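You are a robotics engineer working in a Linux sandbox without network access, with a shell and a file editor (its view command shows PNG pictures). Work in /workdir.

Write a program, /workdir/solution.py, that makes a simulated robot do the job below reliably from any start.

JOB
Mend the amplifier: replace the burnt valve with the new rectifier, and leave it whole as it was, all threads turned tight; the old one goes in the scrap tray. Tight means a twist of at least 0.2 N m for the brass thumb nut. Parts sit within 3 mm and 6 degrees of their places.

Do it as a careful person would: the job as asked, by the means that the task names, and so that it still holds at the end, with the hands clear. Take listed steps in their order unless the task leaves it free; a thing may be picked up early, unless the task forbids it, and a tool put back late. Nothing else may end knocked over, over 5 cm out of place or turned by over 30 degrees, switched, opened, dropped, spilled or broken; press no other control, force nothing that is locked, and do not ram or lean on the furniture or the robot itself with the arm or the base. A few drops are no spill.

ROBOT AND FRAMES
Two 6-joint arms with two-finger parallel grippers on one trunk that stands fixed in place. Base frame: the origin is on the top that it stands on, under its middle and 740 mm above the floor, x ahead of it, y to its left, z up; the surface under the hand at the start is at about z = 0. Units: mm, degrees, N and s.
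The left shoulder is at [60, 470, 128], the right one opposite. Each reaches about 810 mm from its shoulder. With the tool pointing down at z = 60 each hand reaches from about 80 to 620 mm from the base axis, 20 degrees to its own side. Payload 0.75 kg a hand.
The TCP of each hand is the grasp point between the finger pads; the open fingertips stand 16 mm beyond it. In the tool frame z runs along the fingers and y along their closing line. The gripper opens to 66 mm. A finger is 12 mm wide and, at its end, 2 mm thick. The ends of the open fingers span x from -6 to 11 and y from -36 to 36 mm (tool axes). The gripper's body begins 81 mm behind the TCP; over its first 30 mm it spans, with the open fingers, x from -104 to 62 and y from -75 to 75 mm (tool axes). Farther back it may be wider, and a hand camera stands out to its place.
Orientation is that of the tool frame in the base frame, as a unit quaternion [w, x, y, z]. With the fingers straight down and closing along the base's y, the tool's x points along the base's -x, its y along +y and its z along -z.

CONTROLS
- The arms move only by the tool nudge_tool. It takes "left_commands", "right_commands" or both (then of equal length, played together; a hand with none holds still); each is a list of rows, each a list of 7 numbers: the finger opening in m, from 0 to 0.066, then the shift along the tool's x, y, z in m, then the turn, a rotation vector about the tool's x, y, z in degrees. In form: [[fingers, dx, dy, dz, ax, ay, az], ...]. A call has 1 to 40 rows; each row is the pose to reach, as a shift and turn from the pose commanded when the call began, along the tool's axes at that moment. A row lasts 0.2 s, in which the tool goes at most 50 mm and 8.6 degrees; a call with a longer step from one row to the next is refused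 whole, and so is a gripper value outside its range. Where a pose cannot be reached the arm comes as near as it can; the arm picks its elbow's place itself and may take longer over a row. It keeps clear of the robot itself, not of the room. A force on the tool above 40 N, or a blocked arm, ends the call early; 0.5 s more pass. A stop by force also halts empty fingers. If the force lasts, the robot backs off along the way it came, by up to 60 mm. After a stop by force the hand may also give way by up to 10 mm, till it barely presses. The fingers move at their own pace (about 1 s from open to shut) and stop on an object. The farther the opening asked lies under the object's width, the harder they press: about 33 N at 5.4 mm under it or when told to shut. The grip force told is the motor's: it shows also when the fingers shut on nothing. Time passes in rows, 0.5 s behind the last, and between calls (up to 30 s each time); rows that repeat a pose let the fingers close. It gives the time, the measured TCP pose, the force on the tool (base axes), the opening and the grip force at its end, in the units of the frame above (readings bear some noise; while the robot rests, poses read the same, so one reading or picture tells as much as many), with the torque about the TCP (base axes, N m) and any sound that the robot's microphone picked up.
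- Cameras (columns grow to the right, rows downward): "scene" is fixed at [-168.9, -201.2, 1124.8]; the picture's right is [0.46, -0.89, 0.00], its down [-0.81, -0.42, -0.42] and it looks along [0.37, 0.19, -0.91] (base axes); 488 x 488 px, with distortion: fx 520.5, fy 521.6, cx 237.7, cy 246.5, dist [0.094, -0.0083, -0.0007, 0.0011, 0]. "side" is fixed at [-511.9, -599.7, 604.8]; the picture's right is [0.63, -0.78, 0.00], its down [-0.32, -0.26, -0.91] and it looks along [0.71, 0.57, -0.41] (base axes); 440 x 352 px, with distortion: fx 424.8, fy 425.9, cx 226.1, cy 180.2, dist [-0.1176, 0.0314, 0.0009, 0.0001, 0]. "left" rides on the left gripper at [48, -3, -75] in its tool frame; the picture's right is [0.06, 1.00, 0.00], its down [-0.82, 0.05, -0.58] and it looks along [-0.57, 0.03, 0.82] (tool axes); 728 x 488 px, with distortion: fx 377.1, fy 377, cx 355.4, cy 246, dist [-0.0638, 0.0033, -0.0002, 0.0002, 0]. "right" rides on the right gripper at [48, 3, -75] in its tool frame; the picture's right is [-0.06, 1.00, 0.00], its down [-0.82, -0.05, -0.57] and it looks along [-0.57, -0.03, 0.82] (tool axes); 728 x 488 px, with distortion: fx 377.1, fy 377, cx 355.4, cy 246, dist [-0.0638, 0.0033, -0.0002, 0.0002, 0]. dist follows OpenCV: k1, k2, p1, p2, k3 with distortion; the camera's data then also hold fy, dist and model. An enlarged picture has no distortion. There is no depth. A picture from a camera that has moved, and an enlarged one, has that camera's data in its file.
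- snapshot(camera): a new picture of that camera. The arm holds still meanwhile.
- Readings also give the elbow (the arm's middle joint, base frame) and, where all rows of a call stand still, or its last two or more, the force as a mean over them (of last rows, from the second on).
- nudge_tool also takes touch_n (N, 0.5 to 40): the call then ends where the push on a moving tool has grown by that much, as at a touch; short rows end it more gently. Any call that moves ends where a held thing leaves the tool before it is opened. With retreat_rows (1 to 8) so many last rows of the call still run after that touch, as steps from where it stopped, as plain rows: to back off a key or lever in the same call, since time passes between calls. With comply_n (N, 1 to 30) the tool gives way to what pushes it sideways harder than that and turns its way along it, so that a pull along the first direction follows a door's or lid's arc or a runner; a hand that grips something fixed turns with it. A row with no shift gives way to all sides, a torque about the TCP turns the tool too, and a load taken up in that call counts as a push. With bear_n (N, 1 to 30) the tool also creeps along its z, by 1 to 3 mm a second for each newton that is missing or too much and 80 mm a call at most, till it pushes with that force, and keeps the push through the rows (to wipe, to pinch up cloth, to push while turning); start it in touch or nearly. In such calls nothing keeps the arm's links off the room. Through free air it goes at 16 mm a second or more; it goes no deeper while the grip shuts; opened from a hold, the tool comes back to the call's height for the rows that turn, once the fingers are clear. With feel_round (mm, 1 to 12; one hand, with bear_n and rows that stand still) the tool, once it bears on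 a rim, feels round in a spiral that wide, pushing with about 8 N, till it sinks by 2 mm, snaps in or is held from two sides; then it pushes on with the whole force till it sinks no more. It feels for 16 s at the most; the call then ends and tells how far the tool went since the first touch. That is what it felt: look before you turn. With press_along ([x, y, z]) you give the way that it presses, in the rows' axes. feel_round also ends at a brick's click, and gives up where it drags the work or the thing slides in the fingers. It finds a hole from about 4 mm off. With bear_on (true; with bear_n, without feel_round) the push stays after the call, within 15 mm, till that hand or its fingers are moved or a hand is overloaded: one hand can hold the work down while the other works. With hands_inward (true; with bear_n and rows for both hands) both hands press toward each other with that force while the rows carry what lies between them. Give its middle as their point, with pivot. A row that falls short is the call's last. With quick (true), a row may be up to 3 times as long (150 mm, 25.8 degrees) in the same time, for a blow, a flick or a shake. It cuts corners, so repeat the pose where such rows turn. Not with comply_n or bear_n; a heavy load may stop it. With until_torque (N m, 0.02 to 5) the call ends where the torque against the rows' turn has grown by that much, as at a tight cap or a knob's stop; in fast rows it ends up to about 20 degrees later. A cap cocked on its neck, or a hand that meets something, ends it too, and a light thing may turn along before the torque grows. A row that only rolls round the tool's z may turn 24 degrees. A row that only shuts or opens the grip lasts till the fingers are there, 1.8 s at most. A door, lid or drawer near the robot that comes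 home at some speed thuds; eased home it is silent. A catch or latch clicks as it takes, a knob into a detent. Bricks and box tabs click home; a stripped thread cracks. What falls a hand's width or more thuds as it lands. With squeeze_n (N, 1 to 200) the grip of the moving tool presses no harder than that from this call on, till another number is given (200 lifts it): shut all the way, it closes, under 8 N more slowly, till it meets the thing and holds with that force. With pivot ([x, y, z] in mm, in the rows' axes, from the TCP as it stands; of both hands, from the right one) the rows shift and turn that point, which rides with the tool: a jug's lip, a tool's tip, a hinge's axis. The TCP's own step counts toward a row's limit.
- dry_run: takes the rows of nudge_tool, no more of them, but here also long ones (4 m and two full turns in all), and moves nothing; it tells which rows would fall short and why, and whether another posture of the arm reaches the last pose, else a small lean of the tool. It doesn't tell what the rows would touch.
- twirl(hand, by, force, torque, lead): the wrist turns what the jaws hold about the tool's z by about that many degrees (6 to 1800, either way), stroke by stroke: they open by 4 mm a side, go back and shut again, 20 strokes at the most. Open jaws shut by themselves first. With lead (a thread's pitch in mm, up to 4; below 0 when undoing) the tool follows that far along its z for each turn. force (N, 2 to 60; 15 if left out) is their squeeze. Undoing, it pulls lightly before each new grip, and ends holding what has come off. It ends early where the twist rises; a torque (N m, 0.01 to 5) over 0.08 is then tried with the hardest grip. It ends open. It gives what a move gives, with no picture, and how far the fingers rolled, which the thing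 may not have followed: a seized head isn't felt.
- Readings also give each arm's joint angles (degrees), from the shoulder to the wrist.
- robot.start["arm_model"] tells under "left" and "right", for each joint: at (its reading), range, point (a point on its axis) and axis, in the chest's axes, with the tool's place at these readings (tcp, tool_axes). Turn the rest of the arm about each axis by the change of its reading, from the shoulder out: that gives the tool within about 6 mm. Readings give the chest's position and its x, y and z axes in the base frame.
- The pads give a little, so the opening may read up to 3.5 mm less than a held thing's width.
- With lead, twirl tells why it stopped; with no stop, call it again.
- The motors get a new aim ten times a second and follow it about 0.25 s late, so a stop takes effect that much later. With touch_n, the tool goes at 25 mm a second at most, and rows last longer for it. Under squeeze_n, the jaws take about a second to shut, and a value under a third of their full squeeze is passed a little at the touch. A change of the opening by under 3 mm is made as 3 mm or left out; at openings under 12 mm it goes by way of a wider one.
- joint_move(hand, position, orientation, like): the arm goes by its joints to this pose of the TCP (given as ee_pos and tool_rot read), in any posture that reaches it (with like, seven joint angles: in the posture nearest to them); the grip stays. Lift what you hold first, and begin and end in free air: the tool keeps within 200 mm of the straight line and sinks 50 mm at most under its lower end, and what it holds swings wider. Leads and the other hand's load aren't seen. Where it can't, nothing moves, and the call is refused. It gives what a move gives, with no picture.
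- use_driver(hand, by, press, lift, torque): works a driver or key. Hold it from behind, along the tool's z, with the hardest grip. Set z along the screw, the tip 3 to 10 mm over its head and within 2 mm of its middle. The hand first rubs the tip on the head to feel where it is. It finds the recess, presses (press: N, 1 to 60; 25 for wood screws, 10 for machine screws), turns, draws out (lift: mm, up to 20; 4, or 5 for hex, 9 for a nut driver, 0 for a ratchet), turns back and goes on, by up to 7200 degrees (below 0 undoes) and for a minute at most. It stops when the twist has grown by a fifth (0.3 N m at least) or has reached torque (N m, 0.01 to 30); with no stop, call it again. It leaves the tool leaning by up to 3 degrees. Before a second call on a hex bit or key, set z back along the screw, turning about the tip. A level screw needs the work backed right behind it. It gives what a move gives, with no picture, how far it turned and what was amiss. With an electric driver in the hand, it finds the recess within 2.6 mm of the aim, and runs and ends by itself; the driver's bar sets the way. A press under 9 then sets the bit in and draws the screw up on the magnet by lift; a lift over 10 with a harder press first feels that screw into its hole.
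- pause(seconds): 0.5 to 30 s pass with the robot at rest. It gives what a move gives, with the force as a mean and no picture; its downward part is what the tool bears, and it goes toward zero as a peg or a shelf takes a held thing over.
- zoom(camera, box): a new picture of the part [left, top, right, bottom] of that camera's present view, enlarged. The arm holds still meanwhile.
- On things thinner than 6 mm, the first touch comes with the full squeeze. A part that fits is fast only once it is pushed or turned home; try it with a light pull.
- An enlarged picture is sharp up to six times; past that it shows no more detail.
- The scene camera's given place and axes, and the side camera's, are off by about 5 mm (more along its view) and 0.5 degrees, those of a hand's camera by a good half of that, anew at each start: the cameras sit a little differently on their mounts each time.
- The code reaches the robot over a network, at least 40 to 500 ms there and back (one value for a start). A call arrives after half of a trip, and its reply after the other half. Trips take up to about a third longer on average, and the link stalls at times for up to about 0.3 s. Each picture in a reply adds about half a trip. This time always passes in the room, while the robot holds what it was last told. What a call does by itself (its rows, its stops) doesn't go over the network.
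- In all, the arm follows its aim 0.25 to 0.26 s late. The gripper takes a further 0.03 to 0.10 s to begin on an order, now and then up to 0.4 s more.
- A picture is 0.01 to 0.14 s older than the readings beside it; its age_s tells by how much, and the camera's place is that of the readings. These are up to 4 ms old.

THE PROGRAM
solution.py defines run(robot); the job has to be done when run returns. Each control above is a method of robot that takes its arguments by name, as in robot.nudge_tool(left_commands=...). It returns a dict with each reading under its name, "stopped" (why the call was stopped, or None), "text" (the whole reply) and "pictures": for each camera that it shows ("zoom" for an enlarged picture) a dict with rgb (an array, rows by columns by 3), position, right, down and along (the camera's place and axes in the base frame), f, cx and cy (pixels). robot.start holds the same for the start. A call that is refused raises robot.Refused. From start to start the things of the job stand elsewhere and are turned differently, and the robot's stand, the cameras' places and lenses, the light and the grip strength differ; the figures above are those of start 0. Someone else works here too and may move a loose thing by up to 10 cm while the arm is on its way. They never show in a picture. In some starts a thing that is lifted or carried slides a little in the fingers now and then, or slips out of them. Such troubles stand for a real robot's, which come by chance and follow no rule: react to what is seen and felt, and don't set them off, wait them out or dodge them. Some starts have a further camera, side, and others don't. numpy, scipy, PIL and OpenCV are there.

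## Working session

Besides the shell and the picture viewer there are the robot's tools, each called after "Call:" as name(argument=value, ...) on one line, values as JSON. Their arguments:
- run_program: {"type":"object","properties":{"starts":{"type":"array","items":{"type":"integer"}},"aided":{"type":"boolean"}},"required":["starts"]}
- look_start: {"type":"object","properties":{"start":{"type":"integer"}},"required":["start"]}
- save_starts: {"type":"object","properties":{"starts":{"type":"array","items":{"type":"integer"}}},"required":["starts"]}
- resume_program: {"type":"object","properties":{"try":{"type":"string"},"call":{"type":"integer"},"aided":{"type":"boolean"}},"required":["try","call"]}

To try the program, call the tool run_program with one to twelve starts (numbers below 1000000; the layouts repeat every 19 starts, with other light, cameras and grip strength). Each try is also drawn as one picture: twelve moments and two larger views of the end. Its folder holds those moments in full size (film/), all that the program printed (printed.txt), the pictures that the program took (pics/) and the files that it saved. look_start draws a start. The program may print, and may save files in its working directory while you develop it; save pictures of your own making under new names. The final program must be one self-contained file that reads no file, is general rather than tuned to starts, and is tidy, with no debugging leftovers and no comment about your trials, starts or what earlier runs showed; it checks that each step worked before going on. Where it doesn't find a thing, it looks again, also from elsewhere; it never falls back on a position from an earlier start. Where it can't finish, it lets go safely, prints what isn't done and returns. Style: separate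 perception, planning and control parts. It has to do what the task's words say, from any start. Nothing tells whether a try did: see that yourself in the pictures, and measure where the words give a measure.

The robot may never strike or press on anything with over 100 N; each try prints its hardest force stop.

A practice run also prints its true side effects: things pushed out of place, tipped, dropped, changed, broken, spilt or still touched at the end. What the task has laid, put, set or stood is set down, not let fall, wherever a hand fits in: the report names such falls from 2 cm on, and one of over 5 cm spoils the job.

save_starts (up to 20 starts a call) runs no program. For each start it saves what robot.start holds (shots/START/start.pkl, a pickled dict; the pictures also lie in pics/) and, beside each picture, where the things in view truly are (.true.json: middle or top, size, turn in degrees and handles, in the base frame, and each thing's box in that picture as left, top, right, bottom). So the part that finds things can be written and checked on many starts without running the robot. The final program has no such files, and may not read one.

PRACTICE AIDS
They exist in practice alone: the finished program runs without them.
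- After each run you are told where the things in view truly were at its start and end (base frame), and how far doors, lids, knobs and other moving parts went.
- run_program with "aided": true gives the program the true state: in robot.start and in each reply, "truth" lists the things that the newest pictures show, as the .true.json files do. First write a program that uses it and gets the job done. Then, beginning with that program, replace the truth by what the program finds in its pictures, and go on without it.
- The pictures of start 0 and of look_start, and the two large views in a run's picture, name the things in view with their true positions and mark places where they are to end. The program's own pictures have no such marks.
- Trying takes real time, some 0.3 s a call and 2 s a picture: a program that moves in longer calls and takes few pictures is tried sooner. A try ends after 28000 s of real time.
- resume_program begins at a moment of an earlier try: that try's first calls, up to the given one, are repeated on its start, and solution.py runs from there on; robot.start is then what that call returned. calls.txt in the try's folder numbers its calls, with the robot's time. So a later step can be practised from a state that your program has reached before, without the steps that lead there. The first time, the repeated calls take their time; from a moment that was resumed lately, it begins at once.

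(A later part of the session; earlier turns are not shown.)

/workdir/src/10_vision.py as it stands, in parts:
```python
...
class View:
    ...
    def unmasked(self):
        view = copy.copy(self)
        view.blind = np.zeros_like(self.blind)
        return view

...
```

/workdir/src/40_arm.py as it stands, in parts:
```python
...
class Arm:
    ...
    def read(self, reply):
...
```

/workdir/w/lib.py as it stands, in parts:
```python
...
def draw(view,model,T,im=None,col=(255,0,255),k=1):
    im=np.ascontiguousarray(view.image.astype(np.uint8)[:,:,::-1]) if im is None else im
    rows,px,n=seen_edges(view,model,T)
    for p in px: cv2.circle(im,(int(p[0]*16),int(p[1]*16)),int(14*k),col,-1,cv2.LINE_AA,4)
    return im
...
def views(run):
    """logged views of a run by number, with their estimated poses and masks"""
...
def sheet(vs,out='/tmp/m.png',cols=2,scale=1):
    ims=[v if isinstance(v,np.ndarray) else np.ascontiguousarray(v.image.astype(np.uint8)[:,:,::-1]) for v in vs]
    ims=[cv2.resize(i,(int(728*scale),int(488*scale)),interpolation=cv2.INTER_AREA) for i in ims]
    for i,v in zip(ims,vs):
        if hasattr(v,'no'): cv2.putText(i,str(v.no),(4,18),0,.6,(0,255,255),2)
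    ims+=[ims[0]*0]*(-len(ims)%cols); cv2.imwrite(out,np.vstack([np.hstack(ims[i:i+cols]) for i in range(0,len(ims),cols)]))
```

```bash
cd /workdir && sed -n 20,300p src/60_job.py
```

```text
class Repair(Workbench):
    """The steps of the job.  Each can be called again after a mishap, and goes on from where it got to."""

    def __init__(self, robot):
        super().__init__(robot)
        self.nuts = {1: Nut("left thumb nut"), -1: Nut("right thumb nut")}
        self.cage, self.burnt, self.rectifier = Cage(), Valve("burnt valve"), Valve("rectifier")
        for one, other in (self.nuts.values(), (self.burnt, self.rectifier)):
            one.twin, other.twin = other, one
        self.tray, self.stand = Box("scrap tray", TRAY, [RED], TRAY_WALLS), Box("stand", STAND, [WOOD, BROWN])
        self.socket = None

    def steps(self):
        return [("find the amplifier", self.find_bench),
                ("look over the bench", self.survey),
                ("take the left thumb nut off", lambda: self.take_nut_off(self.left)),
                ("take the right thumb nut off", lambda: self.take_nut_off(self.right)),
                ("take the cage off", self.take_cage_off),
                ("put the burnt valve in the scrap tray", self.scrap_burnt_valve),
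                ("put the new rectifier in", self.put_rectifier_in),
                ("put the cage back", self.put_cage_on),
                ("screw the right thumb nut tight", lambda: self.put_nut_on(self.right)),
                ("screw the left thumb nut tight", lambda: self.put_nut_on(self.left))]

    # ---- the first look round

    def find_bench(self):
        place_robot(self.room, self.arms)
        self.room.put("unseen", np.eye(4), [((100, -600, 0), (600, 700, 265))])
        for arm in self.arms:
            self.rest(arm)
        fixed = [name for name in ("scene", "side") if name in self.robot.start["pictures"]]
        bench = find_amplifier([View(self.robot.start["pictures"][name]) for name in fixed])
        if bench is None:
            bench = find_amplifier([View(self.robot.snapshot(camera=name)["pictures"][name]) for name in fixed])
        for arm in self.arms:
            arm.bench = needed(bench, "amplifier")
        place_robot(self.room, self.arms)
        self.room.put("unseen", np.eye(4), [((150, -700, 0), (400, 700, 280)), ((-60, -400, 0), (150, 400, 160))])
        self.room.put("chassis", np.eye(4), [CHASSIS, CAPACITOR] + CORES + BELLS + SOCKETS)
        self.note(self.cage, np.eye(4))
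        self.note_valves()
        for end, nut in self.nuts.items():
            self.note(nut, on_stud(end, NUT_SEAT_Z))
            self.room.put(f"stud {end}", on_stud(end, 0), [((0, 0, DECK_Z), (0, 0, STUD_TOP))], 3)

    def note_valves(self):
        self.room.put("valves", np.eye(4), [carry(seated_valve(socket), self.burnt.boxes[0])
                                            for socket in self.amplifier.valves], BASE_RADIUS)

    def calibrate(self, arm):
        """Learn how the hand's camera sits, how it shows colours and where the hand truly is."""
        self.travel(arm, needed(look_pose(arm, self.room, (30, 60 * arm.end, 60), 330), "place to look from"), OPEN)
        if not arm.calibrate_mount([self.robot.start["pictures"][arm.side], arm.picture()]):
            raise Trouble(f"the {arm.side} camera does not make out its fingers")
        arm.balance = arm.balance * white_balance(self.sight(arm, True), self.amplifier)
        return self.sight(arm)

    def survey(self):
        right = self.alone(self.right)
        views = [self.calibrate(right), self.look_at(right, (100, -280, 0), 380, 20),
                 self.look_at(right, (-120, -200, 0), 380)]
        self.gather(views, [self.tray])
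        left = self.alone(self.left)
        views = [self.calibrate(left), self.look_at(left, (-100, 130, 0), 380),
                 self.look_at(left, (-40, 300, 0), 380, -90), self.look_at(left, (120, 230, 0), 380, -20)]
        self.gather(views, [self.stand, self.rectifier])
        place_robot(self.room, self.arms)
        leaflet = find_leaflet(views[-1])
        self.room.put("unseen", np.eye(4), [((280, -900, 0), (600, 900, 110))])
        self.room.put("leaflet", pose((140, 250, 0)) @ LEAFLET_LEAN if leaflet is None else leaflet, [LEAFLET])
        for arm, part in ((self.left, self.rectifier), (self.right, self.tray)):
            if part.lost:
                self.search(self.alone(arm), part, (50, 250 * arm.end, 0))

    def gather(self, views, parts):
        for view in views:
            self.mat.add(view)
        for part in parts:
            for view in reversed(views):
                if self.spot(part, view):
                    break

    # ---- the thumb nuts

    def nut_height(self, arm, nut):
        """How high the nut sits on its stud; the hand has to be over it."""
        self.sight(arm, True)
        view = arm.look_closely(nut.pose[:3, 3] + NUT_HEIGHT * EZ, 22)
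        T, fit = refit([view], nut_model, nut.pose, [1.5, 1.5, 4, 0, 0, 0], 30, 5)
        if not fit.good(0.4) or np.linalg.norm(T[:2, 3] - on_stud(arm.end, 0)[:2, 3]) > 5:
            nut.lost = True
            raise Trouble(f"the {nut.name} is not on its stud")
        self.note(nut, on_stud(arm.end, T[2, 3]))
        return T[2, 3]

    def reach_nut(self, arm, nut, swing):
        """Put the open fingers round the nut on its stud; gives the nut's height."""
        self.travel(arm, stud_grip(arm.end, 95, 0), 44)
        self.sight(arm, True)
        arm.move(stud_grip(arm.end, 76, swing))
        z = np.clip(self.nut_height(arm, nut), NUT_SEAT_Z, STUD_TOP)
        arm.grip(36)
        arm.settle(stud_grip(arm.end, z + 16, swing), within=0.8)
        self.close_in(arm, stud_grip(arm.end, z, swing))
        return z

    def line_up(self, arm, goal):
        d = difference(goal, arm.pose)
        if np.linalg.norm(d[:2]) > 1.8 or abs(d[2]) > 2 or abs(d[5]) > 3:
            arm.settle(goal, within=1.0, twist=2.0)

    def unscrew(self, arm, nut):
        z = self.reach_nut(arm, nut, -STROKE / 2)
        for batch in range(26):
            self.line_up(arm, stud_grip(arm.end, min(z, THREAD_TOP), -STROKE / 2))
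            if z > THREAD_TOP + 0.1 and self.lift_nut(arm, nut):
                return
            arm.roll(stroke(-1, SHUT if batch else 0) * 5)
            z += 5 * STROKE_LEAD
        raise Trouble(f"the {nut.name} does not come off")

    def lift_nut(self, arm, nut):
        """Lift the nut off its stud; False if the thread still holds it."""
        nut.pose = on_stud(arm.end, THREAD_TOP)
        self.grasp(arm, nut)
        if arm.held_down():
            self.let_go(arm, LOOSE, nut.pose)
            return False
        self.amplifier.nuts.pop(arm.end, None)
        arm.move(shifted(arm.pose, 20 * EZ))
        return True

    def take_nut(self, arm, nut):
        """Take a loose nut from above; one that has fallen over is first turned back, a grip at a time."""
        for _ in range(6):
            self.approach(arm, nut, lambda: (needed(nut_grip(arm, self.room, nut), "grip for the nut"), 40), 55, 20)
            self.grasp(arm, nut)
            arm.move(shifted(arm.pose, 30 * EZ), pace=10.0)
            if nut.upright:
                return
            self.park_nut(arm)
        raise Trouble(f"the {nut.name} does not come to lie right way up")

    def park_nut(self, arm):
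        place = nut_place(arm, self.room, self.mat, [self.rectifier.middle, self.tray.middle])
        self.set_down(arm, needed(place, "place for the nut"), 44, 55)

    def take_nut_off(self, arm):
        nut = self.nuts[self.alone(arm).end]
        if arm.load is None and nut.lost:
            self.search(arm, nut)
            if not ground(nut.middle):
                self.amplifier.nuts.pop(arm.end, None)
                return
        if arm.load is None and self.at_stud(arm, nut):
            self.unscrew(arm, nut)
        self.amplifier.nuts.pop(arm.end, None)
        if arm.load is None:
            self.take_nut(arm, nut)
        self.park_nut(arm)

    @staticmethod
    def at_stud(arm, nut):
        return nut.upright and np.linalg.norm(nut.pose[:2, 3] - on_stud(arm.end, 0)[:2, 3]) < 6

    def start_nut(self, arm, nut):
        """Set the held nut on its stud and give it a first stroke; it is let go only once the thread holds it."""
        def over(z, offset=(0, 0, 0)):
            T = stud_grip(arm.end, z, STROKE / 2) @ arm.held
            return pose(on_stud(arm.end, z)[:3, 3] + offset, level(T)[:3, :3]) @ inverse(arm.held)

        self.travel(arm, over(88))
        self.sight(arm, True)
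        for radius, angle in ((0, 0), (0.8, 90), (0, 0), (1.2, 0), (1.2, 180), (1.2, -90), (2, 60), (2, 120)):
            offset = radius * heading(angle * arm.end)
            arm.move(over(71), pace=6.0)
            self.check_hold(arm, self.sight(arm, True), (NUT_HEIGHT * EZ, 22))
            tilt = angle_between(arm.held[:3, 2], -EZ)
            if tilt > 9:
                self.park_nut(arm)
                raise Trouble(f"the {nut.name} sits askew in the fingers")
            if tilt < 4:
                arm.held = pose(arm.held[:3, 3], hand_pose((0, 0, 0), 0)[:3, :3].T)
            arm.settle(over(66.5, offset), arm.held[:3, 3], twist=2.0)
            arm.touch_down(over(THREAD_TOP, offset), 4.5, 6, 1.5)
            arm.roll([(0, 10), (0, 20), (0, STROKE - 2)])
            arm.relax()
            if arm.held_down():
                self.let_go(arm, LOOSE, on_stud(arm.end, THREAD_TOP))
                self.amplifier.nuts[arm.end] = THREAD_TOP
                return self.swing_to(arm, STROKE / 2)
        self.park_nut(arm)
        raise Trouble(f"the thread does not take the {nut.name}")

    @staticmethod
    def swing_of(arm):
        return wrap(bearing(arm.pose[:3, 0]) - bearing(stud_grip(arm.end, 0, 0)[:3, 0]))

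    def swing_to(self, arm, swing):
        """Roll the open fingers to where a stroke is to begin."""
        by = self.swing_of(arm) - swing
        arm.roll([(LOOSE, by / 2), (LOOSE, by)])

    def screw_down(self, arm, nut):
        """Run the nut down its thread by quick strokes, until it is nearly home."""
        self.line_up(arm, stud_grip(arm.end, nut.pose[2, 3], STROKE / 2))
        z = self.nut_height(arm, nut)
        for _ in range(8):
            batches = int(min((z - NUT_SEAT_Z - 0.5) / (5 * STROKE_LEAD), 5))
            if batches < 1:
                return
            for batch in range(batches):
                self.line_up(arm, stud_grip(arm.end, min(z, THREAD_TOP) - 5 * STROKE_LEAD * batch, STROKE / 2))
                arm.roll(stroke(1) * 5, until_torque=0.25)
                if arm.stopped:
                    arm.grip(LOOSE)
                    break
            self.line_up(arm, stud_grip(arm.end, z - 5 * STROKE_LEAD * batches, STROKE / 2))
            before, z = z, self.nut_height(arm, nut)
            if before - z < 0.7 and z > THREAD_TOP - 1 and self.lift_nut(arm, nut):
                raise Trouble(f"the thread has not taken the {nut.name}")

    def begin_stroke(self, arm, swing, opening):
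        """Take the nut near its seat, with the fingertips well clear of the flange."""
        self.swing_to(arm, swing)
        self.line_up(arm, stud_grip(arm.end, NUT_SEAT_Z + 2, swing))
        arm.grip(opening)

    def meets_flange(self, arm):
        """One clockwise stroke; True if something resists it."""
        self.begin_stroke(arm, STROKE / 2, 0)
        arm.roll([(0, share * STROKE) for share in (0.25, 0.5, 0.75, 1, 1)], until_torque=0.15)
        met = bool(arm.stopped)
        if met:
            arm.relax()
        arm.grip(LOOSE)
        return met

    def wrench(self, arm, opening, enough):
        """A clockwise stroke by small steps, until two of them take `enough` twist; gives the twists, sorted."""
        self.begin_stroke(arm, SWING, opening)
        twists = []
        while len(twists) < 2 or (len(twists) < 12 and self.swing_of(arm) > 3 - SWING and twists[-2] < enough):
            arm.roll([(opening, 3)] * 2)
            twists = sorted(twists + [arm.torque[2]])
        arm.relax()
        arm.grip(LOOSE)
        return np.array(twists)

    def tighten(self, arm, nut):
        """Turn the nut until it meets the flange, then tight.

        The wrist's own friction is felt with open fingers.  Weak fingers slip before the twist is
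        FIRM, so after some strokes against the flange a twist that is just TIGHT will do.
        """
        friction, resisted = np.median(self.wrench(arm, LOOSE, np.inf)), 0
        for _ in range(70):
            if resisted or self.meets_flange(arm):
                twist = self.wrench(arm, 0, friction + FIRM)[-2] - friction
                if twist >= np.interp(resisted, (1, 6), (FIRM, TIGHT)):
                    return
                resisted = resisted + 1 if twist > TIGHT / 2 else 0
                if resisted > 12:
                    break
        raise Trouble(f"the {nut.name} does not come tight")

    def put_nut_on(self, arm):
        nut = self.nuts[self.alone(arm).end]
        if arm.load is None and nut.lost:
            self.search(arm, nut)
        if arm.load is None and self.at_stud(arm, nut):
            self.amplifier.nuts[arm.end] = self.reach_nut(arm, nut, STROKE / 2)
        else:
            self.amplifier.nuts.pop(arm.end, None)
            if arm.load is None:
                self.take_nut(arm, nut)
            self.start_nut(arm, nut)
        self.screw_down(arm, nut)
        self.tighten(arm, nut)
```

```bash
cd /workdir && cat src/40_arm.py
```

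```text
# ======================================================================================
# Control: one arm
# ======================================================================================

OPEN = 66.0
PLAY = np.array([0.25, 0.42, 0.33, 0.08, 0.03, 0.27])  # how far a moving joint trails its aim
STIFFNESS = np.array([43.0, 265.0, 227.0, 10.4, 37.1, 10.4])  # of each joint, in N m a radian


class Arm:
    """An arm that learns from its camera where its hand truly is, and moves by that.

    The true pose is  base @ forward(q + offsets) @ tool.  A Kalman filter keeps the 18
    numbers of offsets, base and tool.  `aim` is the posture that is commanded at present.
    `load` is the part in the fingers, if any, and `held` its pose in the tool frame.
    """

    def __init__(self, robot, side, start):
        self.robot, self.side = robot, side
        self.end = 1 if side == "left" else -1
        chest = pose(start["chest position"], np.array(start["chest axes"], float).T)
        self.chain = Chain(start["arm_model"][side], chest)
        self.read(start)
        self.opening = OPEN
        self.rated_mount = inverse(self.read_pose) @ View(start["pictures"][side]).pose
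        self.mount, self.balance = self.rated_mount, np.ones(3)
        self.bench = np.eye(4)
        self.errors = np.zeros(18)
        self.cov = np.diag(np.array([1.2, 1, 1, 2.5, 2, 2.5, 12, 12, 3, 0.6, 0.6, 2, 1, 1, 1, 0.3, 0.3, 0.3]) ** 2)
        self.aim = self.q.copy()
        self.load = self.held = self.last_view = None
        self.resting = False

    # ---- readings and the true pose

    def read(self, reply):
        w, x, y, z = reply[self.side + "_tool_rot"]
        self.q = np.array(reply[self.side + "_joint angles"], float)[JOINTS]
        self.locate(pose(reply[self.side + "_ee_pos"], Rotation.from_quat([x, y, z, w]).as_matrix()))
        self.force = np.array(reply[self.side + "_force"], float)
        self.torque = np.array(reply[self.side + "_ft_torque"], float)
        self.width = float(reply[self.side + "_grip_width"])
        self.grip_force = float(reply[self.side + "_gripper_force"])
        self.stopped, self.text = reply.get("stopped"), reply.get("text", "")

    def locate(self, read_pose):
        """Refine the joint angles by a reading of the tool's pose."""
        self.read_pose = read_pose
        T, J = self.chain.motion(self.q)
        weight = np.array([1, 1, 1, 0.5, 0.5, 0.5])
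        J, miss = J * weight[:, None], difference(read_pose, T) * weight
        self.q = self.q + np.linalg.solve(J.T @ J + np.eye(6), J.T @ miss)

    def base(self, errors):
        foot = pose(carry(self.chain.chest, self.chain.points[0]))
        return inverse(self.bench) @ foot @ step(errors[6:12]) @ inverse(foot)

    def true_pose(self, q, errors=None):
        errors = self.errors if errors is None else errors
        return self.base(errors) @ self.chain.forward(q + errors[:6]) @ step(errors[12:])

    @property
    def pose(self):
        return self.true_pose(self.q)

    @property
    def place(self):
        return self.pose[:3, 3]

    def joint_places(self, q):
        return carry(self.base(self.errors), self.chain.frames(q + self.errors[:6])[2])

    @property
    def shoulder(self):
        return self.joint_places(self.q)[1]

    def joints_for(self, goal):
        q = self.chain.solve(inverse(self.base(self.errors)) @ goal @ inverse(step(self.errors[12:])))
        return None if q is None else q - self.errors[:6]

    def reach_for(self, goal):
        q = self.joints_for(goal)
        if q is None:
            raise Trouble(f"the {self.side} arm cannot reach {np.round(goal[:3, 3])}")
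        return q

    def outline(self, opening=0.0):
        """Points on the hand and its load, in the tool frame."""
        if self.load is None:
            return hand_points(max(self.width, opening or 0.0))
        return np.vstack([hand_points(self.width), carry(self.held, self.load.points)])

    @property
    def slipped(self):
        return self.load is not None and abs(self.width - self.load.width) > 7

    def heard(self, sound):
        return any(line.startswith("heard") and sound in line for line in self.text.splitlines())

    # ---- the hand camera

    def view(self, picture):
        view = View(picture)
        self.locate(view.pose @ inverse(self.rated_mount))
        view = view.at(self.mount).balanced(self.balance)
        hulls = finger_hulls(max(self.width, 0.0))
        for hull in hulls + ([] if self.load is None else [carry(self.held, self.load.points)]):
            view = view.without(hull, 5 * view.focal[0] / 377)
        return view.at(self.pose @ self.mount)

    def picture(self):
        return self.robot.snapshot(camera=self.side)["pictures"][self.side]

    def look(self):
        self.last_view = self.view(self.picture())
        return self.last_view

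    def look_closely(self, point, radius):
        """An enlarged view of what lies within `radius` of a point."""
        whole = self.last_view.at(self.pose @ self.mount)
        middle = whole.pixels(point)
        half = max(radius * whole.focal[0] / max(whole.depth(point), 20.0), whole.height / 12)
        half = min(half, whole.height / 2) * np.array([whole.width / whole.height, 1])
        middle = np.clip(middle, half, np.array([whole.width, whole.height]) - half)
        box = [int(round(v)) for v in np.r_[middle - half, middle + half]]
        return self.view(self.robot.zoom(camera=self.side, box=box)["pictures"]["zoom"])

    def calibrate_mount(self, pictures):
        """Find how the camera truly sits, from the open fingers in its pictures."""
        views = [View(picture).at(self.mount) for picture in pictures]
        fit = fit_edges(views, finger_model(OPEN + 0.05), lambda x: self.mount @ inverse(self.mount @ step(x)),
                        [2.5, 2.5, 3.5, 0.25, 0.25, 0.25], (28, 20, 14, 8, 5, 3, 2))
        if fit.good(0.6):
            self.mount = self.mount @ step(fit.x)
        return fit.good(0.6)

    def camera_slopes(self):
        back = inverse(self.pose @ self.mount)
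        return np.stack([step_of(back @ self.true_pose(self.q, self.errors + 0.01 * e) @ self.mount) / 0.01
                         for e in np.eye(18)], 1)

    def sight(self, model, view):
        """Correct the hand's pose by how the amplifier looks in a view; tells whether it was seen."""
        drift = np.array([0.02, 0.03, 0.03, 0.06, 0.06, 0.08] + [0.1] * 3 + [0] * 3 + [0.05] * 3 + [0] * 3)
        self.cov = self.cov + np.diag(drift ** 2)
        H, camera = self.camera_slopes(), view.pose
        doubt = H @ self.cov @ H.T
        loose = doubt + np.diag([1.5, 1.5, 1.5, 0.5, 0.5, 0.5]) ** 2

        def place(x):
            return camera @ inverse(camera @ step(x))

        fit = None
        if np.sqrt(np.trace(doubt[3:, 3:])) < 1.5:
            fit = fit_edges([view], model, place, loose, (9, 5, 3, 2))
        if fit is None or not fit.good():
            start = np.r_[0, 0, 0, search_camera_turn(view, model)]
            fit = fit_edges([view], model, place, 4 * loose + np.eye(6), (16, 12, 8, 5, 3, 2), start)
        if not fit.good(count=50):
            return False
        noise = fit.cov + np.diag([0.1, 0.1, 0.1, 0.03, 0.03, 0.03]) ** 2
        gain = self.cov @ H.T @ np.linalg.inv(doubt + noise)
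        before, seen = self.errors.copy(), camera @ step(fit.x)
        for _ in range(3):
            miss = step_of(inverse(self.pose @ self.mount) @ seen)
            self.errors = before + gain @ (miss + H @ (self.errors - before))
        self.cov = self.cov - gain @ H @ self.cov
        return True

    # ---- moves

    def command(self, steps, openings, **options):
        """One call of rows: each a step from the present command, with an opening."""
        rows = [[float(v) for v in np.r_[np.clip(opening, 0, OPEN) / 1000, x[:3] / 1000, x[3:]]]
                for x, opening in zip(np.array(steps, float), openings)]
        try:
            self.read(self.robot.nudge_tool(**{self.side + "_commands": rows}, **options))
        except self.robot.Refused as refusal:
            raise Trouble(f"a move was refused: {refusal}") from refusal
        self.opening, self.resting = openings[-1], False
        aim = self.chain.solve(self.chain.forward(self.aim) @ step(steps[-1]))
        self.aim = self.q.copy() if self.stopped or aim is None else aim
        if self.slipped:
            raise Trouble(f"the {self.load.name} has slipped out of the fingers")

    def send(self, aims, opening=None):
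        """Command the joints through these aims, with as many rows as the row limits ask for."""
        poses = [self.chain.forward(self.aim)]
        for aim in map(self.chain.forward, aims):
            last, d = poses[-1], difference(aim, poses[-1])
            count = int(max(np.linalg.norm(d[:3]) / 48, np.linalg.norm(d[3:]) / 8.3)) + 1
            poses += [blend(last, aim, (i + 1) / count) for i in range(count)]
        for first in range(0, len(poses) - 1, 40):
            steps = [step_of(inverse(poses[first]) @ T) for T in poses[first + 1:first + 41]]
            self.command(steps, [self.opening if opening is None else opening] * len(steps))
            if self.stopped:
                raise Trouble(f"the {self.side} hand was {self.stopped}")

    def route(self, goals, pace, swing):
        """Joint angles, a row apart, along straight lines through the goals."""
        q, now, path = self.q, self.pose, []
        for goal in goals:
            d = difference(goal, now)
            count = int(np.ceil(max(np.linalg.norm(d[:3]) / pace, np.linalg.norm(d[3:]) / swing, 1e-3)))
            for i in range(count):
                q, before = self.reach_for(blend(now, goal, (i + 1) / count)), q
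                if self.chain.room(q) < min(-3, self.chain.room(before)) or abs(q - before).max() > 40:
                    raise Trouble(f"the {self.side} arm cannot go straight to {np.round(goal[:3, 3])}")
                path.append(q)
            now = goal
        return path

    def lead(self, path):
        """Aims that lead each joint by its play, so that the hand keeps to the path."""
        aims, lag, q = [], self.aim - self.q, self.q
        for goal in path:
            lag = np.where(abs(goal - q) > 0.025, np.sign(goal - q) * PLAY, lag)
            aims.append(goal + lag)
            q = goal
        return aims, lag

    def follow(self, path, opening=None):
        """Run along a path of joint angles."""
        for first in range(0, len(path), 18):
            aims, meant = self.lead(path[first:first + 18])
            self.send(aims, opening)
            lag = self.aim - self.q
            self.aim = self.q + np.where(abs(lag - meant) < PLAY, 0.5 * (lag + meant), meant)

    def move(self, *goals, pace=15.0, swing=7.0, opening=None):
        self.follow(self.route(goals, pace, swing), opening)

    def settle(self, goal, tip=(0, 0, 0), within=0.3, twist=0.5):
        """Close in on a pose; `tip` (tool frame) is the point that has to come over its place.

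        The big joints stick and slip, so the last millimetres are left to the wrist.
        """
        for _ in range(3):
            d = difference(goal, self.pose)
            if np.linalg.norm(d[:2]) < 2.5 and abs(d[2]) < 2 and np.linalg.norm(d[3:5]) < 1:
                break
            self.move(goal, pace=6.0, swing=3.0)

        def miss(q):
            T = self.true_pose(q)
            return np.r_[(carry(goal, tip) - carry(T, tip))[:2], difference(goal, T)[5]]

        for _ in range(6):
            left = miss(self.q)
            if np.linalg.norm(left[:2]) < within and abs(left[2]) < twist:
                break
            slopes = np.stack([(left - miss(self.q + 0.01 * e)) / 0.01 for e in np.eye(6)[3:]], 1)
            change = np.r_[0, 0, 0, np.linalg.solve(slopes.T @ slopes + 0.01 * np.eye(3), slopes.T @ left)]
            change[5] *= abs(change[5]) > 0.6 * twist
            self.follow([self.q + 0.85 * change] * 2)
        return float(np.linalg.norm(miss(self.q)[:2]))

    def touch_down(self, goal, start, depth, expected=2.0):
        """Lower the hand by small steps until it bears on something; gives its height above the goal.

        Friction shows as force, so above the `expected` height only a clear halt counts.
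        """
        self.move(shifted(goal, start * EZ), pace=4.0)
        free = max(self.force[2], 0.0)
        for z in np.arange(start - 2, -depth, -2.0):
            self.send(self.lead([self.reach_for(shifted(goal, z * EZ))])[0])
            height = self.place[2] - goal[2, 3]
            if height - z > 6 or (height < expected and height - z > 1.5 and self.force[2] - free > 4):
                break
        return self.place[2] - goal[2, 3]

    def strain(self, goal, force, straight=0.0, twist=0.0):
        """Aim past a pose by as much as makes the soft joints give this upward force there.

        With `straight` near 1 the force is less pure, but the hand springs straight up if it comes free.
        With `twist` the hand also rolls so far either way.
        """
        q = self.reach_for(goal)
        torques = np.degrees(self.chain.motion(q)[1][2]) * force / 1000
        pure = q + np.degrees(torques / STIFFNESS)
        upright = self.joints_for(shifted(goal, (self.true_pose(pure)[2, 3] - goal[2, 3]) * EZ))
        aim = pure if upright is None else pure + straight * (upright - pure)
        shares = (0, 0.5, 1, 0.5, 0, -0.5, -1, -0.5, 0, 0) if twist else (0, 0)
        self.send([aim + share * twist * np.eye(6)[5] for share in shares])

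    def held_down(self):
        """Try to lift the hand a little; True if something keeps it where it is."""
        before = self.place[2]
        self.send(self.lead(self.route([shifted(self.pose, 13 * EZ)], 5.0, 3.0))[0])
        return self.place[2] - before < 6.5

    def relax(self):
        """Take the strain off the joints, so that the hand does not spring when it lets go."""
        self.send([self.q] * 2)

    def grip(self, opening, squeeze=200):
        self.command(np.zeros((2, 6)), [opening] * 2, squeeze_n=squeeze)

    def roll(self, rows, **options):
        """Turn about the fingers' axis; each row is an opening and an angle, clockwise from above."""
        self.command([(0, 0, 0, 0, 0, angle) for _, angle in rows], [opening for opening, _ in rows], **options)
```

```bash
cd /workdir && cat src/20_models.py; cat /tmp/v7.py; cat w/lib.py
```

```text
# ======================================================================================
# Perception: the shapes of the things
# ======================================================================================

DECK_Z = 50.0
STUD_Y = 112.0
NUT_RADIUS, NUT_HEIGHT = 13.0, 13.0
HUB_RADIUS, NUT_HUB = 7.0, 4.0  # a nut stands on a short hub
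NUT_SEAT_Z, THREAD_TOP, STUD_TOP = 53.0, 59.0, 62.0
CHASSIS = ((-45, -140, 8), (125, 140, DECK_Z))
CAGE = ((-26.8, -74.7, DECK_Z), (26.8, 74.7, 156))
FLANGES = [((-16, -126.8, DECK_Z), (16, -74.7, 53)), ((-16, 74.7, DECK_Z), (16, 126.8, 53))]
CORES = [((78.2, -112.8, DECK_Z), (105.9, -37.1, 112)), ((78.2, 37.1, DECK_Z), (105.9, 112.8, 112))]
BELLS = [((66, -107, 49), (119, -43, 107)), ((66, 43, 49), (119, 107, 107))]
CAPACITOR = ((79, -16, DECK_Z), (111, 16, 108))
SOCKET_Y, SOCKET_Z = 46.0, 64.0
SOCKETS = [((-16, y - 16, DECK_Z), (16, y + 16, SOCKET_Z)) for y in (-SOCKET_Y, 0, SOCKET_Y)]

# A valve's frame has its origin between the pin tips, z toward the dome and its stripe at -x.
PIN_LENGTH, BASE_TOP, SHOULDER, VALVE_LENGTH = 12.0, 36.0, 80.0, 94.0
BASE_RADIUS, GLASS_RADIUS = 15.0, 14.5

TRAY, TRAY_FLOOR = ((-55, -75, 0), (55, 75, 30)), 4.0
TRAY_WALLS = [((-55, -75, 0), (-51, 75, 30)), ((51, -75, 0), (55, 75, 30)),
              ((-55, -75, 0), (55, -71, 30)), ((-55, 71, 0), (55, 75, 30))]
STAND = ((-35, -35, 0), (35, 35, 18))
# The leaflet's frame has its origin in the middle of its foot; its face leans back.
LEAFLET, LEAFLET_LEAN = ((0, -210, 0), (120, 210, 300)), pose(axes=turn([0, 28, 0]))

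DECK_TINT = np.array([1.02, 1.035, 0.945])  # its red, green and blue over their mean
# Colours as ranges of hue, saturation and value.
MAT = (130, 205), (0.16, 1), (0.06, 1)
PALE_MAT = (150, 200), (0.04, 1), (0.98, 1)
RED = (-14, 13), (0.45, 1), (0.12, 1)
BROWN = (9, 31), (0.38, 1), (0.12, 1)
RUST = (11, 23), (0.6, 1), (0.15, 1)
DIM_BROWN = (-20, 48), (0.3, 1), (0.03, 1)
GREY = (0, 360), (0, 0.2), (0.18, 1)
BEIGE = (15, 115), (0, 0.42), (0.18, 1)
WOOD = (24, 46), (0.33, 1), (0.2, 1)
BRASS = (26, 100), (0.42, 1), (0.05, 1)
PALE_BRASS = (45, 75), (0.1, 1), (0.96, 1)
GLARE = (0, 360), (0, 1), (0.96, 1)
PAPER = (0, 110), (0, 0.3), (0.4, 1)


def seated_valve(socket):
    return pose((0, socket * SOCKET_Y, SOCKET_Z - PIN_LENGTH))


def on_stud(end, z):
    return pose((0, end * STUD_Y, z))


def ground(point):
    """The height of what a thing at this place would lie on."""
    (x0, y0, _), (x1, y1, _) = CHASSIS
    return DECK_Z if x0 < point[0] < x1 and y0 < point[1] < y1 else 0.0


def cage_model(eye):
    rows = [box_edges(CAGE, eye, 1, spacing=3)]
    for flange in FLANGES:
        edges = box_edges(flange, eye, 1, spacing=2)
        rows.append(edges[abs(edges[:, 1]) > CAGE[1][1] + 1])
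    return np.vstack(rows), [CAGE] + FLANGES


def flange_model(eye):
    """The top face of the cage's left flange, with its hole."""
    corners = np.array([(-16, 75, 53), (-16, 127, 53), (16, 127, 53), (16, 75, 53)])
    rows = [ring_edges((0, STUD_Y, 53), 4.25, 0, 32)]
    for a, b, out in zip(corners, np.roll(corners, -1, 0), (-EX, EY, EX, -EY)):
        rows.append(line_edges(a, b, out, -1 if out @ (eye - a) > 0 or out[1] < 0 else 0, 20))
    return np.vstack(rows), [CAGE]


def held_cage_model(eye):
    """The edges of a cage that its shadow, right beneath it, is not mistaken for."""
    body = box_edges(CAGE, eye, 1, spacing=3)
    return np.vstack([body[body[:, 2] > DECK_Z + 4], flange_model(eye)[0]]), [CAGE] + FLANGES


def box_model(box):
    """A box that is lighter than what is around it."""
    return lambda eye: (box_edges(box, eye, -1), [])


def leaflet_model(eye):
    half = LEAFLET[1][1]
    rows = [line_edges((0, -half, 0), (0, half, 0), -EX, -1, 60)]
    for end in (-1, 1):
        rows.append(line_edges((0, end * half, 0), carry(LEAFLET_LEAN, (0, end * half, 170)), end * EY, -1, 24))
    return np.vstack(rows), []


def nut_model(eye):
    """A thumb nut whose hub stands at the origin: from above its top's rim and its bore, else all of it."""
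    if unit(eye)[2] < 0.6:
        return whole_nut_model(eye)
    top = NUT_HEIGHT * EZ
    return np.vstack([ring_edges(top, NUT_RADIUS - 0.35, 0, 48), ring_edges(top, 3.2, 1, 24)]), []


def whole_nut_model(eye):
    rows = []
    for radius, z0, z1, count in ((NUT_RADIUS - 0.35, NUT_HUB, NUT_HEIGHT, 36), (HUB_RADIUS, 0, NUT_HUB, 20)):
        rows.append(flank_edges((0, 0), radius, z0 + 0.5, z1 - 0.5, eye, 0, int((z1 - z0) * np.hypot(*unit(eye)[:2]))))
        for z, end in ((z0, -1), (z1, 1)):
            ring = ring_edges(z * EZ, radius, 0, count)
            sight = unit(eye - ring[:, :3])
            facing = (ring[:, 6:9] * sight).sum(1) > 0.2
            rows.append(ring[facing | ((end * sight[:, 2] > 0.1) & (radius > HUB_RADIUS or end < 0))])
    if abs(unit(eye)[2]) > 0.25:
        rows.append(ring_edges(NUT_HEIGHT * (eye[2] > 0) * EZ, 3.2, 1, 24))
    rows = np.vstack(rows)
    sight = eye - rows[:, :3]
    crossing = rows[:, :2] + sight[:, :2] * ((NUT_HUB - rows[:, 2]) / sight[:, 2])[:, None]
    hidden = (eye[2] > NUT_HUB) & (np.linalg.norm(crossing, axis=1) < NUT_RADIUS - 1)
    return rows[~hidden | (rows[:, 2] > NUT_HUB)], []


def base_model(eye):
    """A valve's base: its flanks, and its two rims as far as they show."""
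    rows = [flank_edges((0, 0), BASE_RADIUS, PIN_LENGTH + 1, BASE_TOP - 1, eye, 0, 12)]
    for z in (PIN_LENGTH, BASE_TOP):
        rim = ring_edges((0, 0, z), BASE_RADIUS, 0, 60)
        rows.append(rim[(rim[:, 6:9] * unit(eye - rim[:, :3])).sum(1) > 0.05])
    return np.vstack(rows), []


def valve_model(eye):
    """A valve's base, the flanks of its glass and the outline of its dome."""
    middle = SHOULDER * EZ
    sight = unit(eye - middle)
    near = GLASS_RADIUS / np.linalg.norm(eye - middle)
    side = unit(np.cross(sight, EZ))
    around = np.array([turn(sight * angle) @ side for angle in range(0, 360, 10)])
    out = around * np.sqrt(max(1 - near ** 2, 0)) + near * sight
    dome = edge_rows(middle + GLASS_RADIUS * out, np.cross(sight, around), out, 0)
    glass = flank_edges((0, 0), GLASS_RADIUS, BASE_TOP + 4, SHOULDER, eye, 0, 14)
    return np.vstack([base_model(eye)[0], glass, dome[out[:, 2] > 0]]), []


class Amplifier:
    """The amplifier with the parts that are on it at present."""

    def __init__(self):
        self.cage = np.eye(4)
        self.nuts = {1: NUT_SEAT_Z, -1: NUT_SEAT_Z}
        self.valves = {-1, 0, 1}

    def __call__(self, eye):
        rows = [box_edges(CHASSIS, eye, 0, 2.0, 5.0, True), ring_edges((95, 0, 109.6), 16.4)]
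        rows += [box_edges(core, eye, 1) for core in CORES]
        boxes = [((-44, -139, 0), (124, 139, 49.5)), CAPACITOR] + CORES + BELLS
        if self.cage is not None:
            edges, solids = cage_model(eye)
            rows.append(np.c_[carry(self.cage, edges[:, :3]), edges[:, 3:]])
            boxes += solids
        else:
            rows += [box_edges(socket, eye, 0, 0.0, 2.0, True) for socket in SOCKETS]
            boxes += SOCKETS + [((-14, k * SOCKET_Y - 14, SOCKET_Z), (14, k * SOCKET_Y + 14, 143)) for k in self.valves]
        for end, z in self.nuts.items():
            boxes.append(((-13, end * STUD_Y - 13, z), (13, end * STUD_Y + 13, z + NUT_HEIGHT)))
        return np.vstack(rows), boxes


def finger_model(opening):
    """The outlines of both fingers that a hand camera sees, in the tool frame."""
    rows = []
    for sign in (-1, 1):
        def at(x, y, z):
            return np.array([x, sign * (y + opening / 2), z])
        inward = -sign * EY
        rows += [line_edges(at(8.4, 0, 16), at(0.6, -0.08, 16), inward, 1, 8),
                 line_edges(at(-1.4, 0.05, 14.8), at(-21.6, 5.7, -40), inward, 1, 25),
                 line_edges(at(9.6, 0.1, 15.3), at(16.5, 15.9, -20), EX, 1, 20)]
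    rows = np.vstack(rows)
    return lambda eye: (rows, [])


def finger_hulls(opening):
    blade = [(10.5, 0, 16), (-1, 0, 16), (-1, 2, 16), (10, 2, 16), (-22, 5, -40), (-21, 24, -40),
             (21, 24, -40), (23, 2, -42)]
    root = [(23, 2, -42), (33, 2, -53), (35, 28, -56), (21, 24, -40), (-22, 5, -40), (-27, 6, -56),
            (-27, 28, -56), (20, 2, -62), (20, 28, -62)]
    return [(np.array(part, float) + [0, opening / 2, 0]) * [1, sign, 1]
            for part in (blade, root) for sign in (-1, 1)]

exec(open('/workdir/w/lib.py').read())
import re
class A: pass
def test(run,no):
    v=views(run)[no]; a=A(); a.load={'valve cage':Cage(),'rectifier':Valve('r'),'burnt valve':Valve('b')}.get(v.l['load'],Nut('n')); a.pose=v.l['hand']; a.held=v.l['held']
    F=[]; fe=fit_edges
    def g(*x,**k): r=fe(*x,**k); F.append(round(r.support,2)); return r
    globals()['fit_edges']=g
    Workbench.check_hold(None,a,v); globals()['fit_edges']=fe
    print(run,no,v.l['load'],v.l['held'][:3,3].round(),'->',a.held[:3,3].round(),F)
    return draw(v.unmasked(),a.load.model,a.pose@a.held)
ims=[test('043_start112',49),test('043_start112',51),test('025_start58',70)]
for run in('043_start79',):
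    t=open('runs/'+run+'/log.txt').read()
    for no in re.findall(r'>check_hold  L pic(\d+)\n.*=check_hold -> False',t): ims.append(test(run,int(no)))
V=views('043_start78')
for no in(19,77,78):
    n=Nut('n'); n.twin=Nut('t'); n.pose=pose((-50,-217,0)); n.lost=False; T=n.find(V[no]); print(no,None if T is None else T[:3,2:].round(1).T)
W=views('043_start171'); g=white_balance(W[6],Amplifier()); print(g)
r=Valve('r'); r.twin=Valve('b'); T=r.find(W[8].balanced(g)); print(None if T is None else carry(T,r.centre), find_leaflet(W[9].balanced(g)) is not None)
sheet(ims[:5]+[W[8].balanced(g)],scale=.65,cols=3)
import glob,sys,pickle,json,os,time
src=''.join(open(f).read() for f in sorted(glob.glob('/workdir/src/*.py')))+open('/workdir/w/dev.py').read()
exec(compile(src,'src','exec'),globals())
def load_state(f):
    n,t,k,o=pickle.load(open(f,'rb')); return _dec(o,None,{})
def load_pic(f):
    f=f[:-4] if f.endswith('.png') else f
    d=json.load(open(f+'.json')); d['rgb']=cv2.imread(f+'.png')[:,:,::-1]; return d
def draw(view,model,T,im=None,col=(255,0,255),k=1):
    im=np.ascontiguousarray(view.image.astype(np.uint8)[:,:,::-1]) if im is None else im
    rows,px,n=seen_edges(view,model,T)
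    for p in px: cv2.circle(im,(int(p[0]*16),int(p[1]*16)),int(14*k),col,-1,cv2.LINE_AA,4)
    return im
sys.path.insert(0,'/workdir/w'); from mont import mont
exec(open('/workdir/w/steps.py').read())
class Fake: pass
def layout(s):
    T={}
    for f in glob.glob(f'/workdir/shots/{s}/pics/*.true.json'):
        for t in json.load(open(f))['things']: T[t['name']]=t
    st=pickle.load(open(f'/workdir/shots/{s}/start.pkl','rb')); A=np.r_[T['valve cage']['centre'][:2],0]
    arms=[Arm(None,k,st) for k in('left','right')]
    for a in arms: a.bench=pose(A)
    r=Fake(); r.truth=T; return st,T,A,arms,mkroom(r,A)
def logged(run):
    L=pickle.load(open(f'/workdir/runs/{run}/log.pkl','rb')); fs=sorted([f for f in glob.glob(f'/workdir/runs/{run}/pics/*.png') if not f.split('/')[-1].startswith('000_')],key=lambda f:int(f.split('/')[-1].split('_')[0]))
    pos=[np.array(json.load(open(f[:-4]+'.json'))['f']) for f in fs]
    off=max(range(-1,4),key=lambda o:sum(0<=l[1]+o<len(fs) and (('zoom' in fs[l[1]+o])==('zoom' in l[0])) for l in L)+.1*o)
    out=[]
    for l in L:
        f=fs[l[1]+off]
        v=View(load_pic(f)).at(inverse(l[3])@l[2]); raw=v.at(l[2])
        for h in finger_hulls(max(l[4],0)): v=v.without(h,5*v.focal[0]/377)
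        v=v.at(l[2]); v.raw=raw; v.hand=l[3]; v.tag=l[0]; v.more=l[5:]; v.file=f; out.append(v)
    return out
def views(run):
    """logged views of a run by number, with their estimated poses and masks"""
    L=pickle.load(open(f'/workdir/runs/{run}/views.pkl','rb')); fs={}
    for f in glob.glob(f'/workdir/runs/{run}/pics/*.png'):
        if not f.split('/')[-1].startswith('000_'): fs[f]=json.load(open(f[:-4]+'.json'))
    class V(dict):
        def __missing__(s,no):
            l=next(l for l in L if l['no']==no); ks=sorted(fs,key=lambda f:int(f.split('/')[-1].split('_')[0]))
            c=[f for f in ks if np.allclose(fs[f]['position'],l['pos'],atol=.06) and abs(fs[f]['f']-l['f'])<1]
            f=min(c,key=lambda f:abs(int(f.split('/')[-1].split('_')[0])-no))
            v=View(load_pic(f)).at(inverse(l['hand'])@l['pose']); shape={'valve cage':Cage(),'rectifier':Valve(''),'burnt valve':Valve('')}.get(l['load'],Nut(''))
            for h in finger_hulls(max(l['width'],0))+([carry(l['held'],shape.points)] if l['load'] else []): v=v.without(h,5*v.focal[0]/377)
            v=v.at(l['pose']); v.l=l; v.file=f; v.no=no; s[no]=v; return v
    out=V(); out.L=L; return out
def sheet(vs,out='/tmp/m.png',cols=2,scale=1):
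    ims=[v if isinstance(v,np.ndarray) else np.ascontiguousarray(v.image.astype(np.uint8)[:,:,::-1]) for v in vs]
    ims=[cv2.resize(i,(int(728*scale),int(488*scale)),interpolation=cv2.INTER_AREA) for i in ims]
    for i,v in zip(ims,vs):
        if hasattr(v,'no'): cv2.putText(i,str(v.no),(4,18),0,.6,(0,255,255),2)
    ims+=[ims[0]*0]*(-len(ims)%cols); cv2.imwrite(out,np.vstack([np.hstack(ims[i:i+cols]) for i in range(0,len(ims),cols)]))
```

```bash
cd /workdir && export OMP_NUM_THREADS=1 && cat > /tmp/v8.py <<'E'
exec(open('/workdir/w/lib.py').read())
V=views('043_start79')
ims=[]
for no in (41,42,43,44,45,46):
    v=V[no]; im=np.ascontiguousarray((255*(v.image/255.)**0.5).astype(np.uint8)[:,:,::-1])
    if v.l['load']: im=draw(v.unmasked(),valve_model,v.l['hand']@v.l['held'],im)
    cv2.putText(im,str(no),(4,18),0,.6,(0,255,255),2)
    ims.append(im); print(no,v.l['load'],v.l['width'], None if v.l['held'] is None else v.l['held'][:3,2:].round(2).T)
sheet(ims,scale=.7,cols=3)
E
python3 /tmp/v8.py; grep -n "pic4[0-9]\|take_lying\|stand_up\|set_down\|Trouble" runs/043_start79/log.txt | sed -n 1,60p | cut -c1-170
```

```text
41 None 66.0 [[-0.01  0.01 -1.  ]
 [ 1.64 -0.06 21.76]]
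42 None 42.0 [[-0.01  0.01 -1.  ]
 [ 1.64 -0.06 21.76]]
43 None 42.0 [[-0.01  0.01 -1.  ]
 [ 1.64 -0.06 21.76]]
44 rectifier 26.5 [[-0.87  0.    0.5 ]
 [57.63 -0.13 -7.18]]
45 rectifier 26.5 [[-0.87  0.    0.5 ]
 [57.63 -0.13 -7.18]]
46 None 44.2 [[-0.87  0.    0.5 ]
 [57.63 -0.13 -7.18]]
128:  55   244 >set_down  L T([-25.  213.8   0.1] b14.4 z[ 0.1 -0.6  1. ]) 44 55
240: 113   465 >set_down  R T([ -50.  -211.8    0. ] b15.0 z[-0.1 -0.2  1. ]) 44 55
314: 142   500 >set_down  R T([-205.4 -250.1  -50. ] b60.0 z[0. 0. 1.]) 66.00 50
431: 194   575 >take_lying  L rectifier True
508: 221   632   =spot  rectifier pic40 -> False mid [ 74.3 330.3   2.5] true [ 70. 331.  14.] yaw -64.0 tilt 93 cpu3
517: 224   640    =look_at -> pic41  
518: 224   640    =spot  rectifier pic41 -> True mid [ 74.8 330.1  -0.4] true [ 70. 331.  14.] yaw -64.0 tilt 93 
527: 227   648   =spot  rectifier pic42 -> False mid [ 74.8 330.1  -0.4] true [ 70. 331.  14.] yaw -64.0 tilt 93 
534: 230   653   =stays rectifier pic43 -> False  
541: 234   657  >check_hold  L pic44
544: 234   657 >stand_up  L
552: 237   664   >check_hold  L pic45
568: 247   675  =spot  rectifier pic46 -> False mid [-286.8  109.    15. ] true [-286.  111.   14.] yaw -168.0 tilt 93 
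578: 250   682  =look_at -> pic47  
579: 250   682  =spot  rectifier pic47 -> True mid [-286.   110.4   13.4] true [-286.  111.   14.] yaw -168.0 tilt 93 
582: 250   682 >take_lying  L rectifier True
590: 253   688   =spot  rectifier pic48 -> True mid [-286.7  110.1   14.2] true [-286.  111.   14.] yaw -168.0 tilt 93 
597: 256   691   =stays rectifier pic49 -> True  
607: 260   695 >stand_up  L
609: 260   695  >set_down  L T([-111.6   58.9    0. ] b-135.4 z[0. 0. 1.]) 60 70
```

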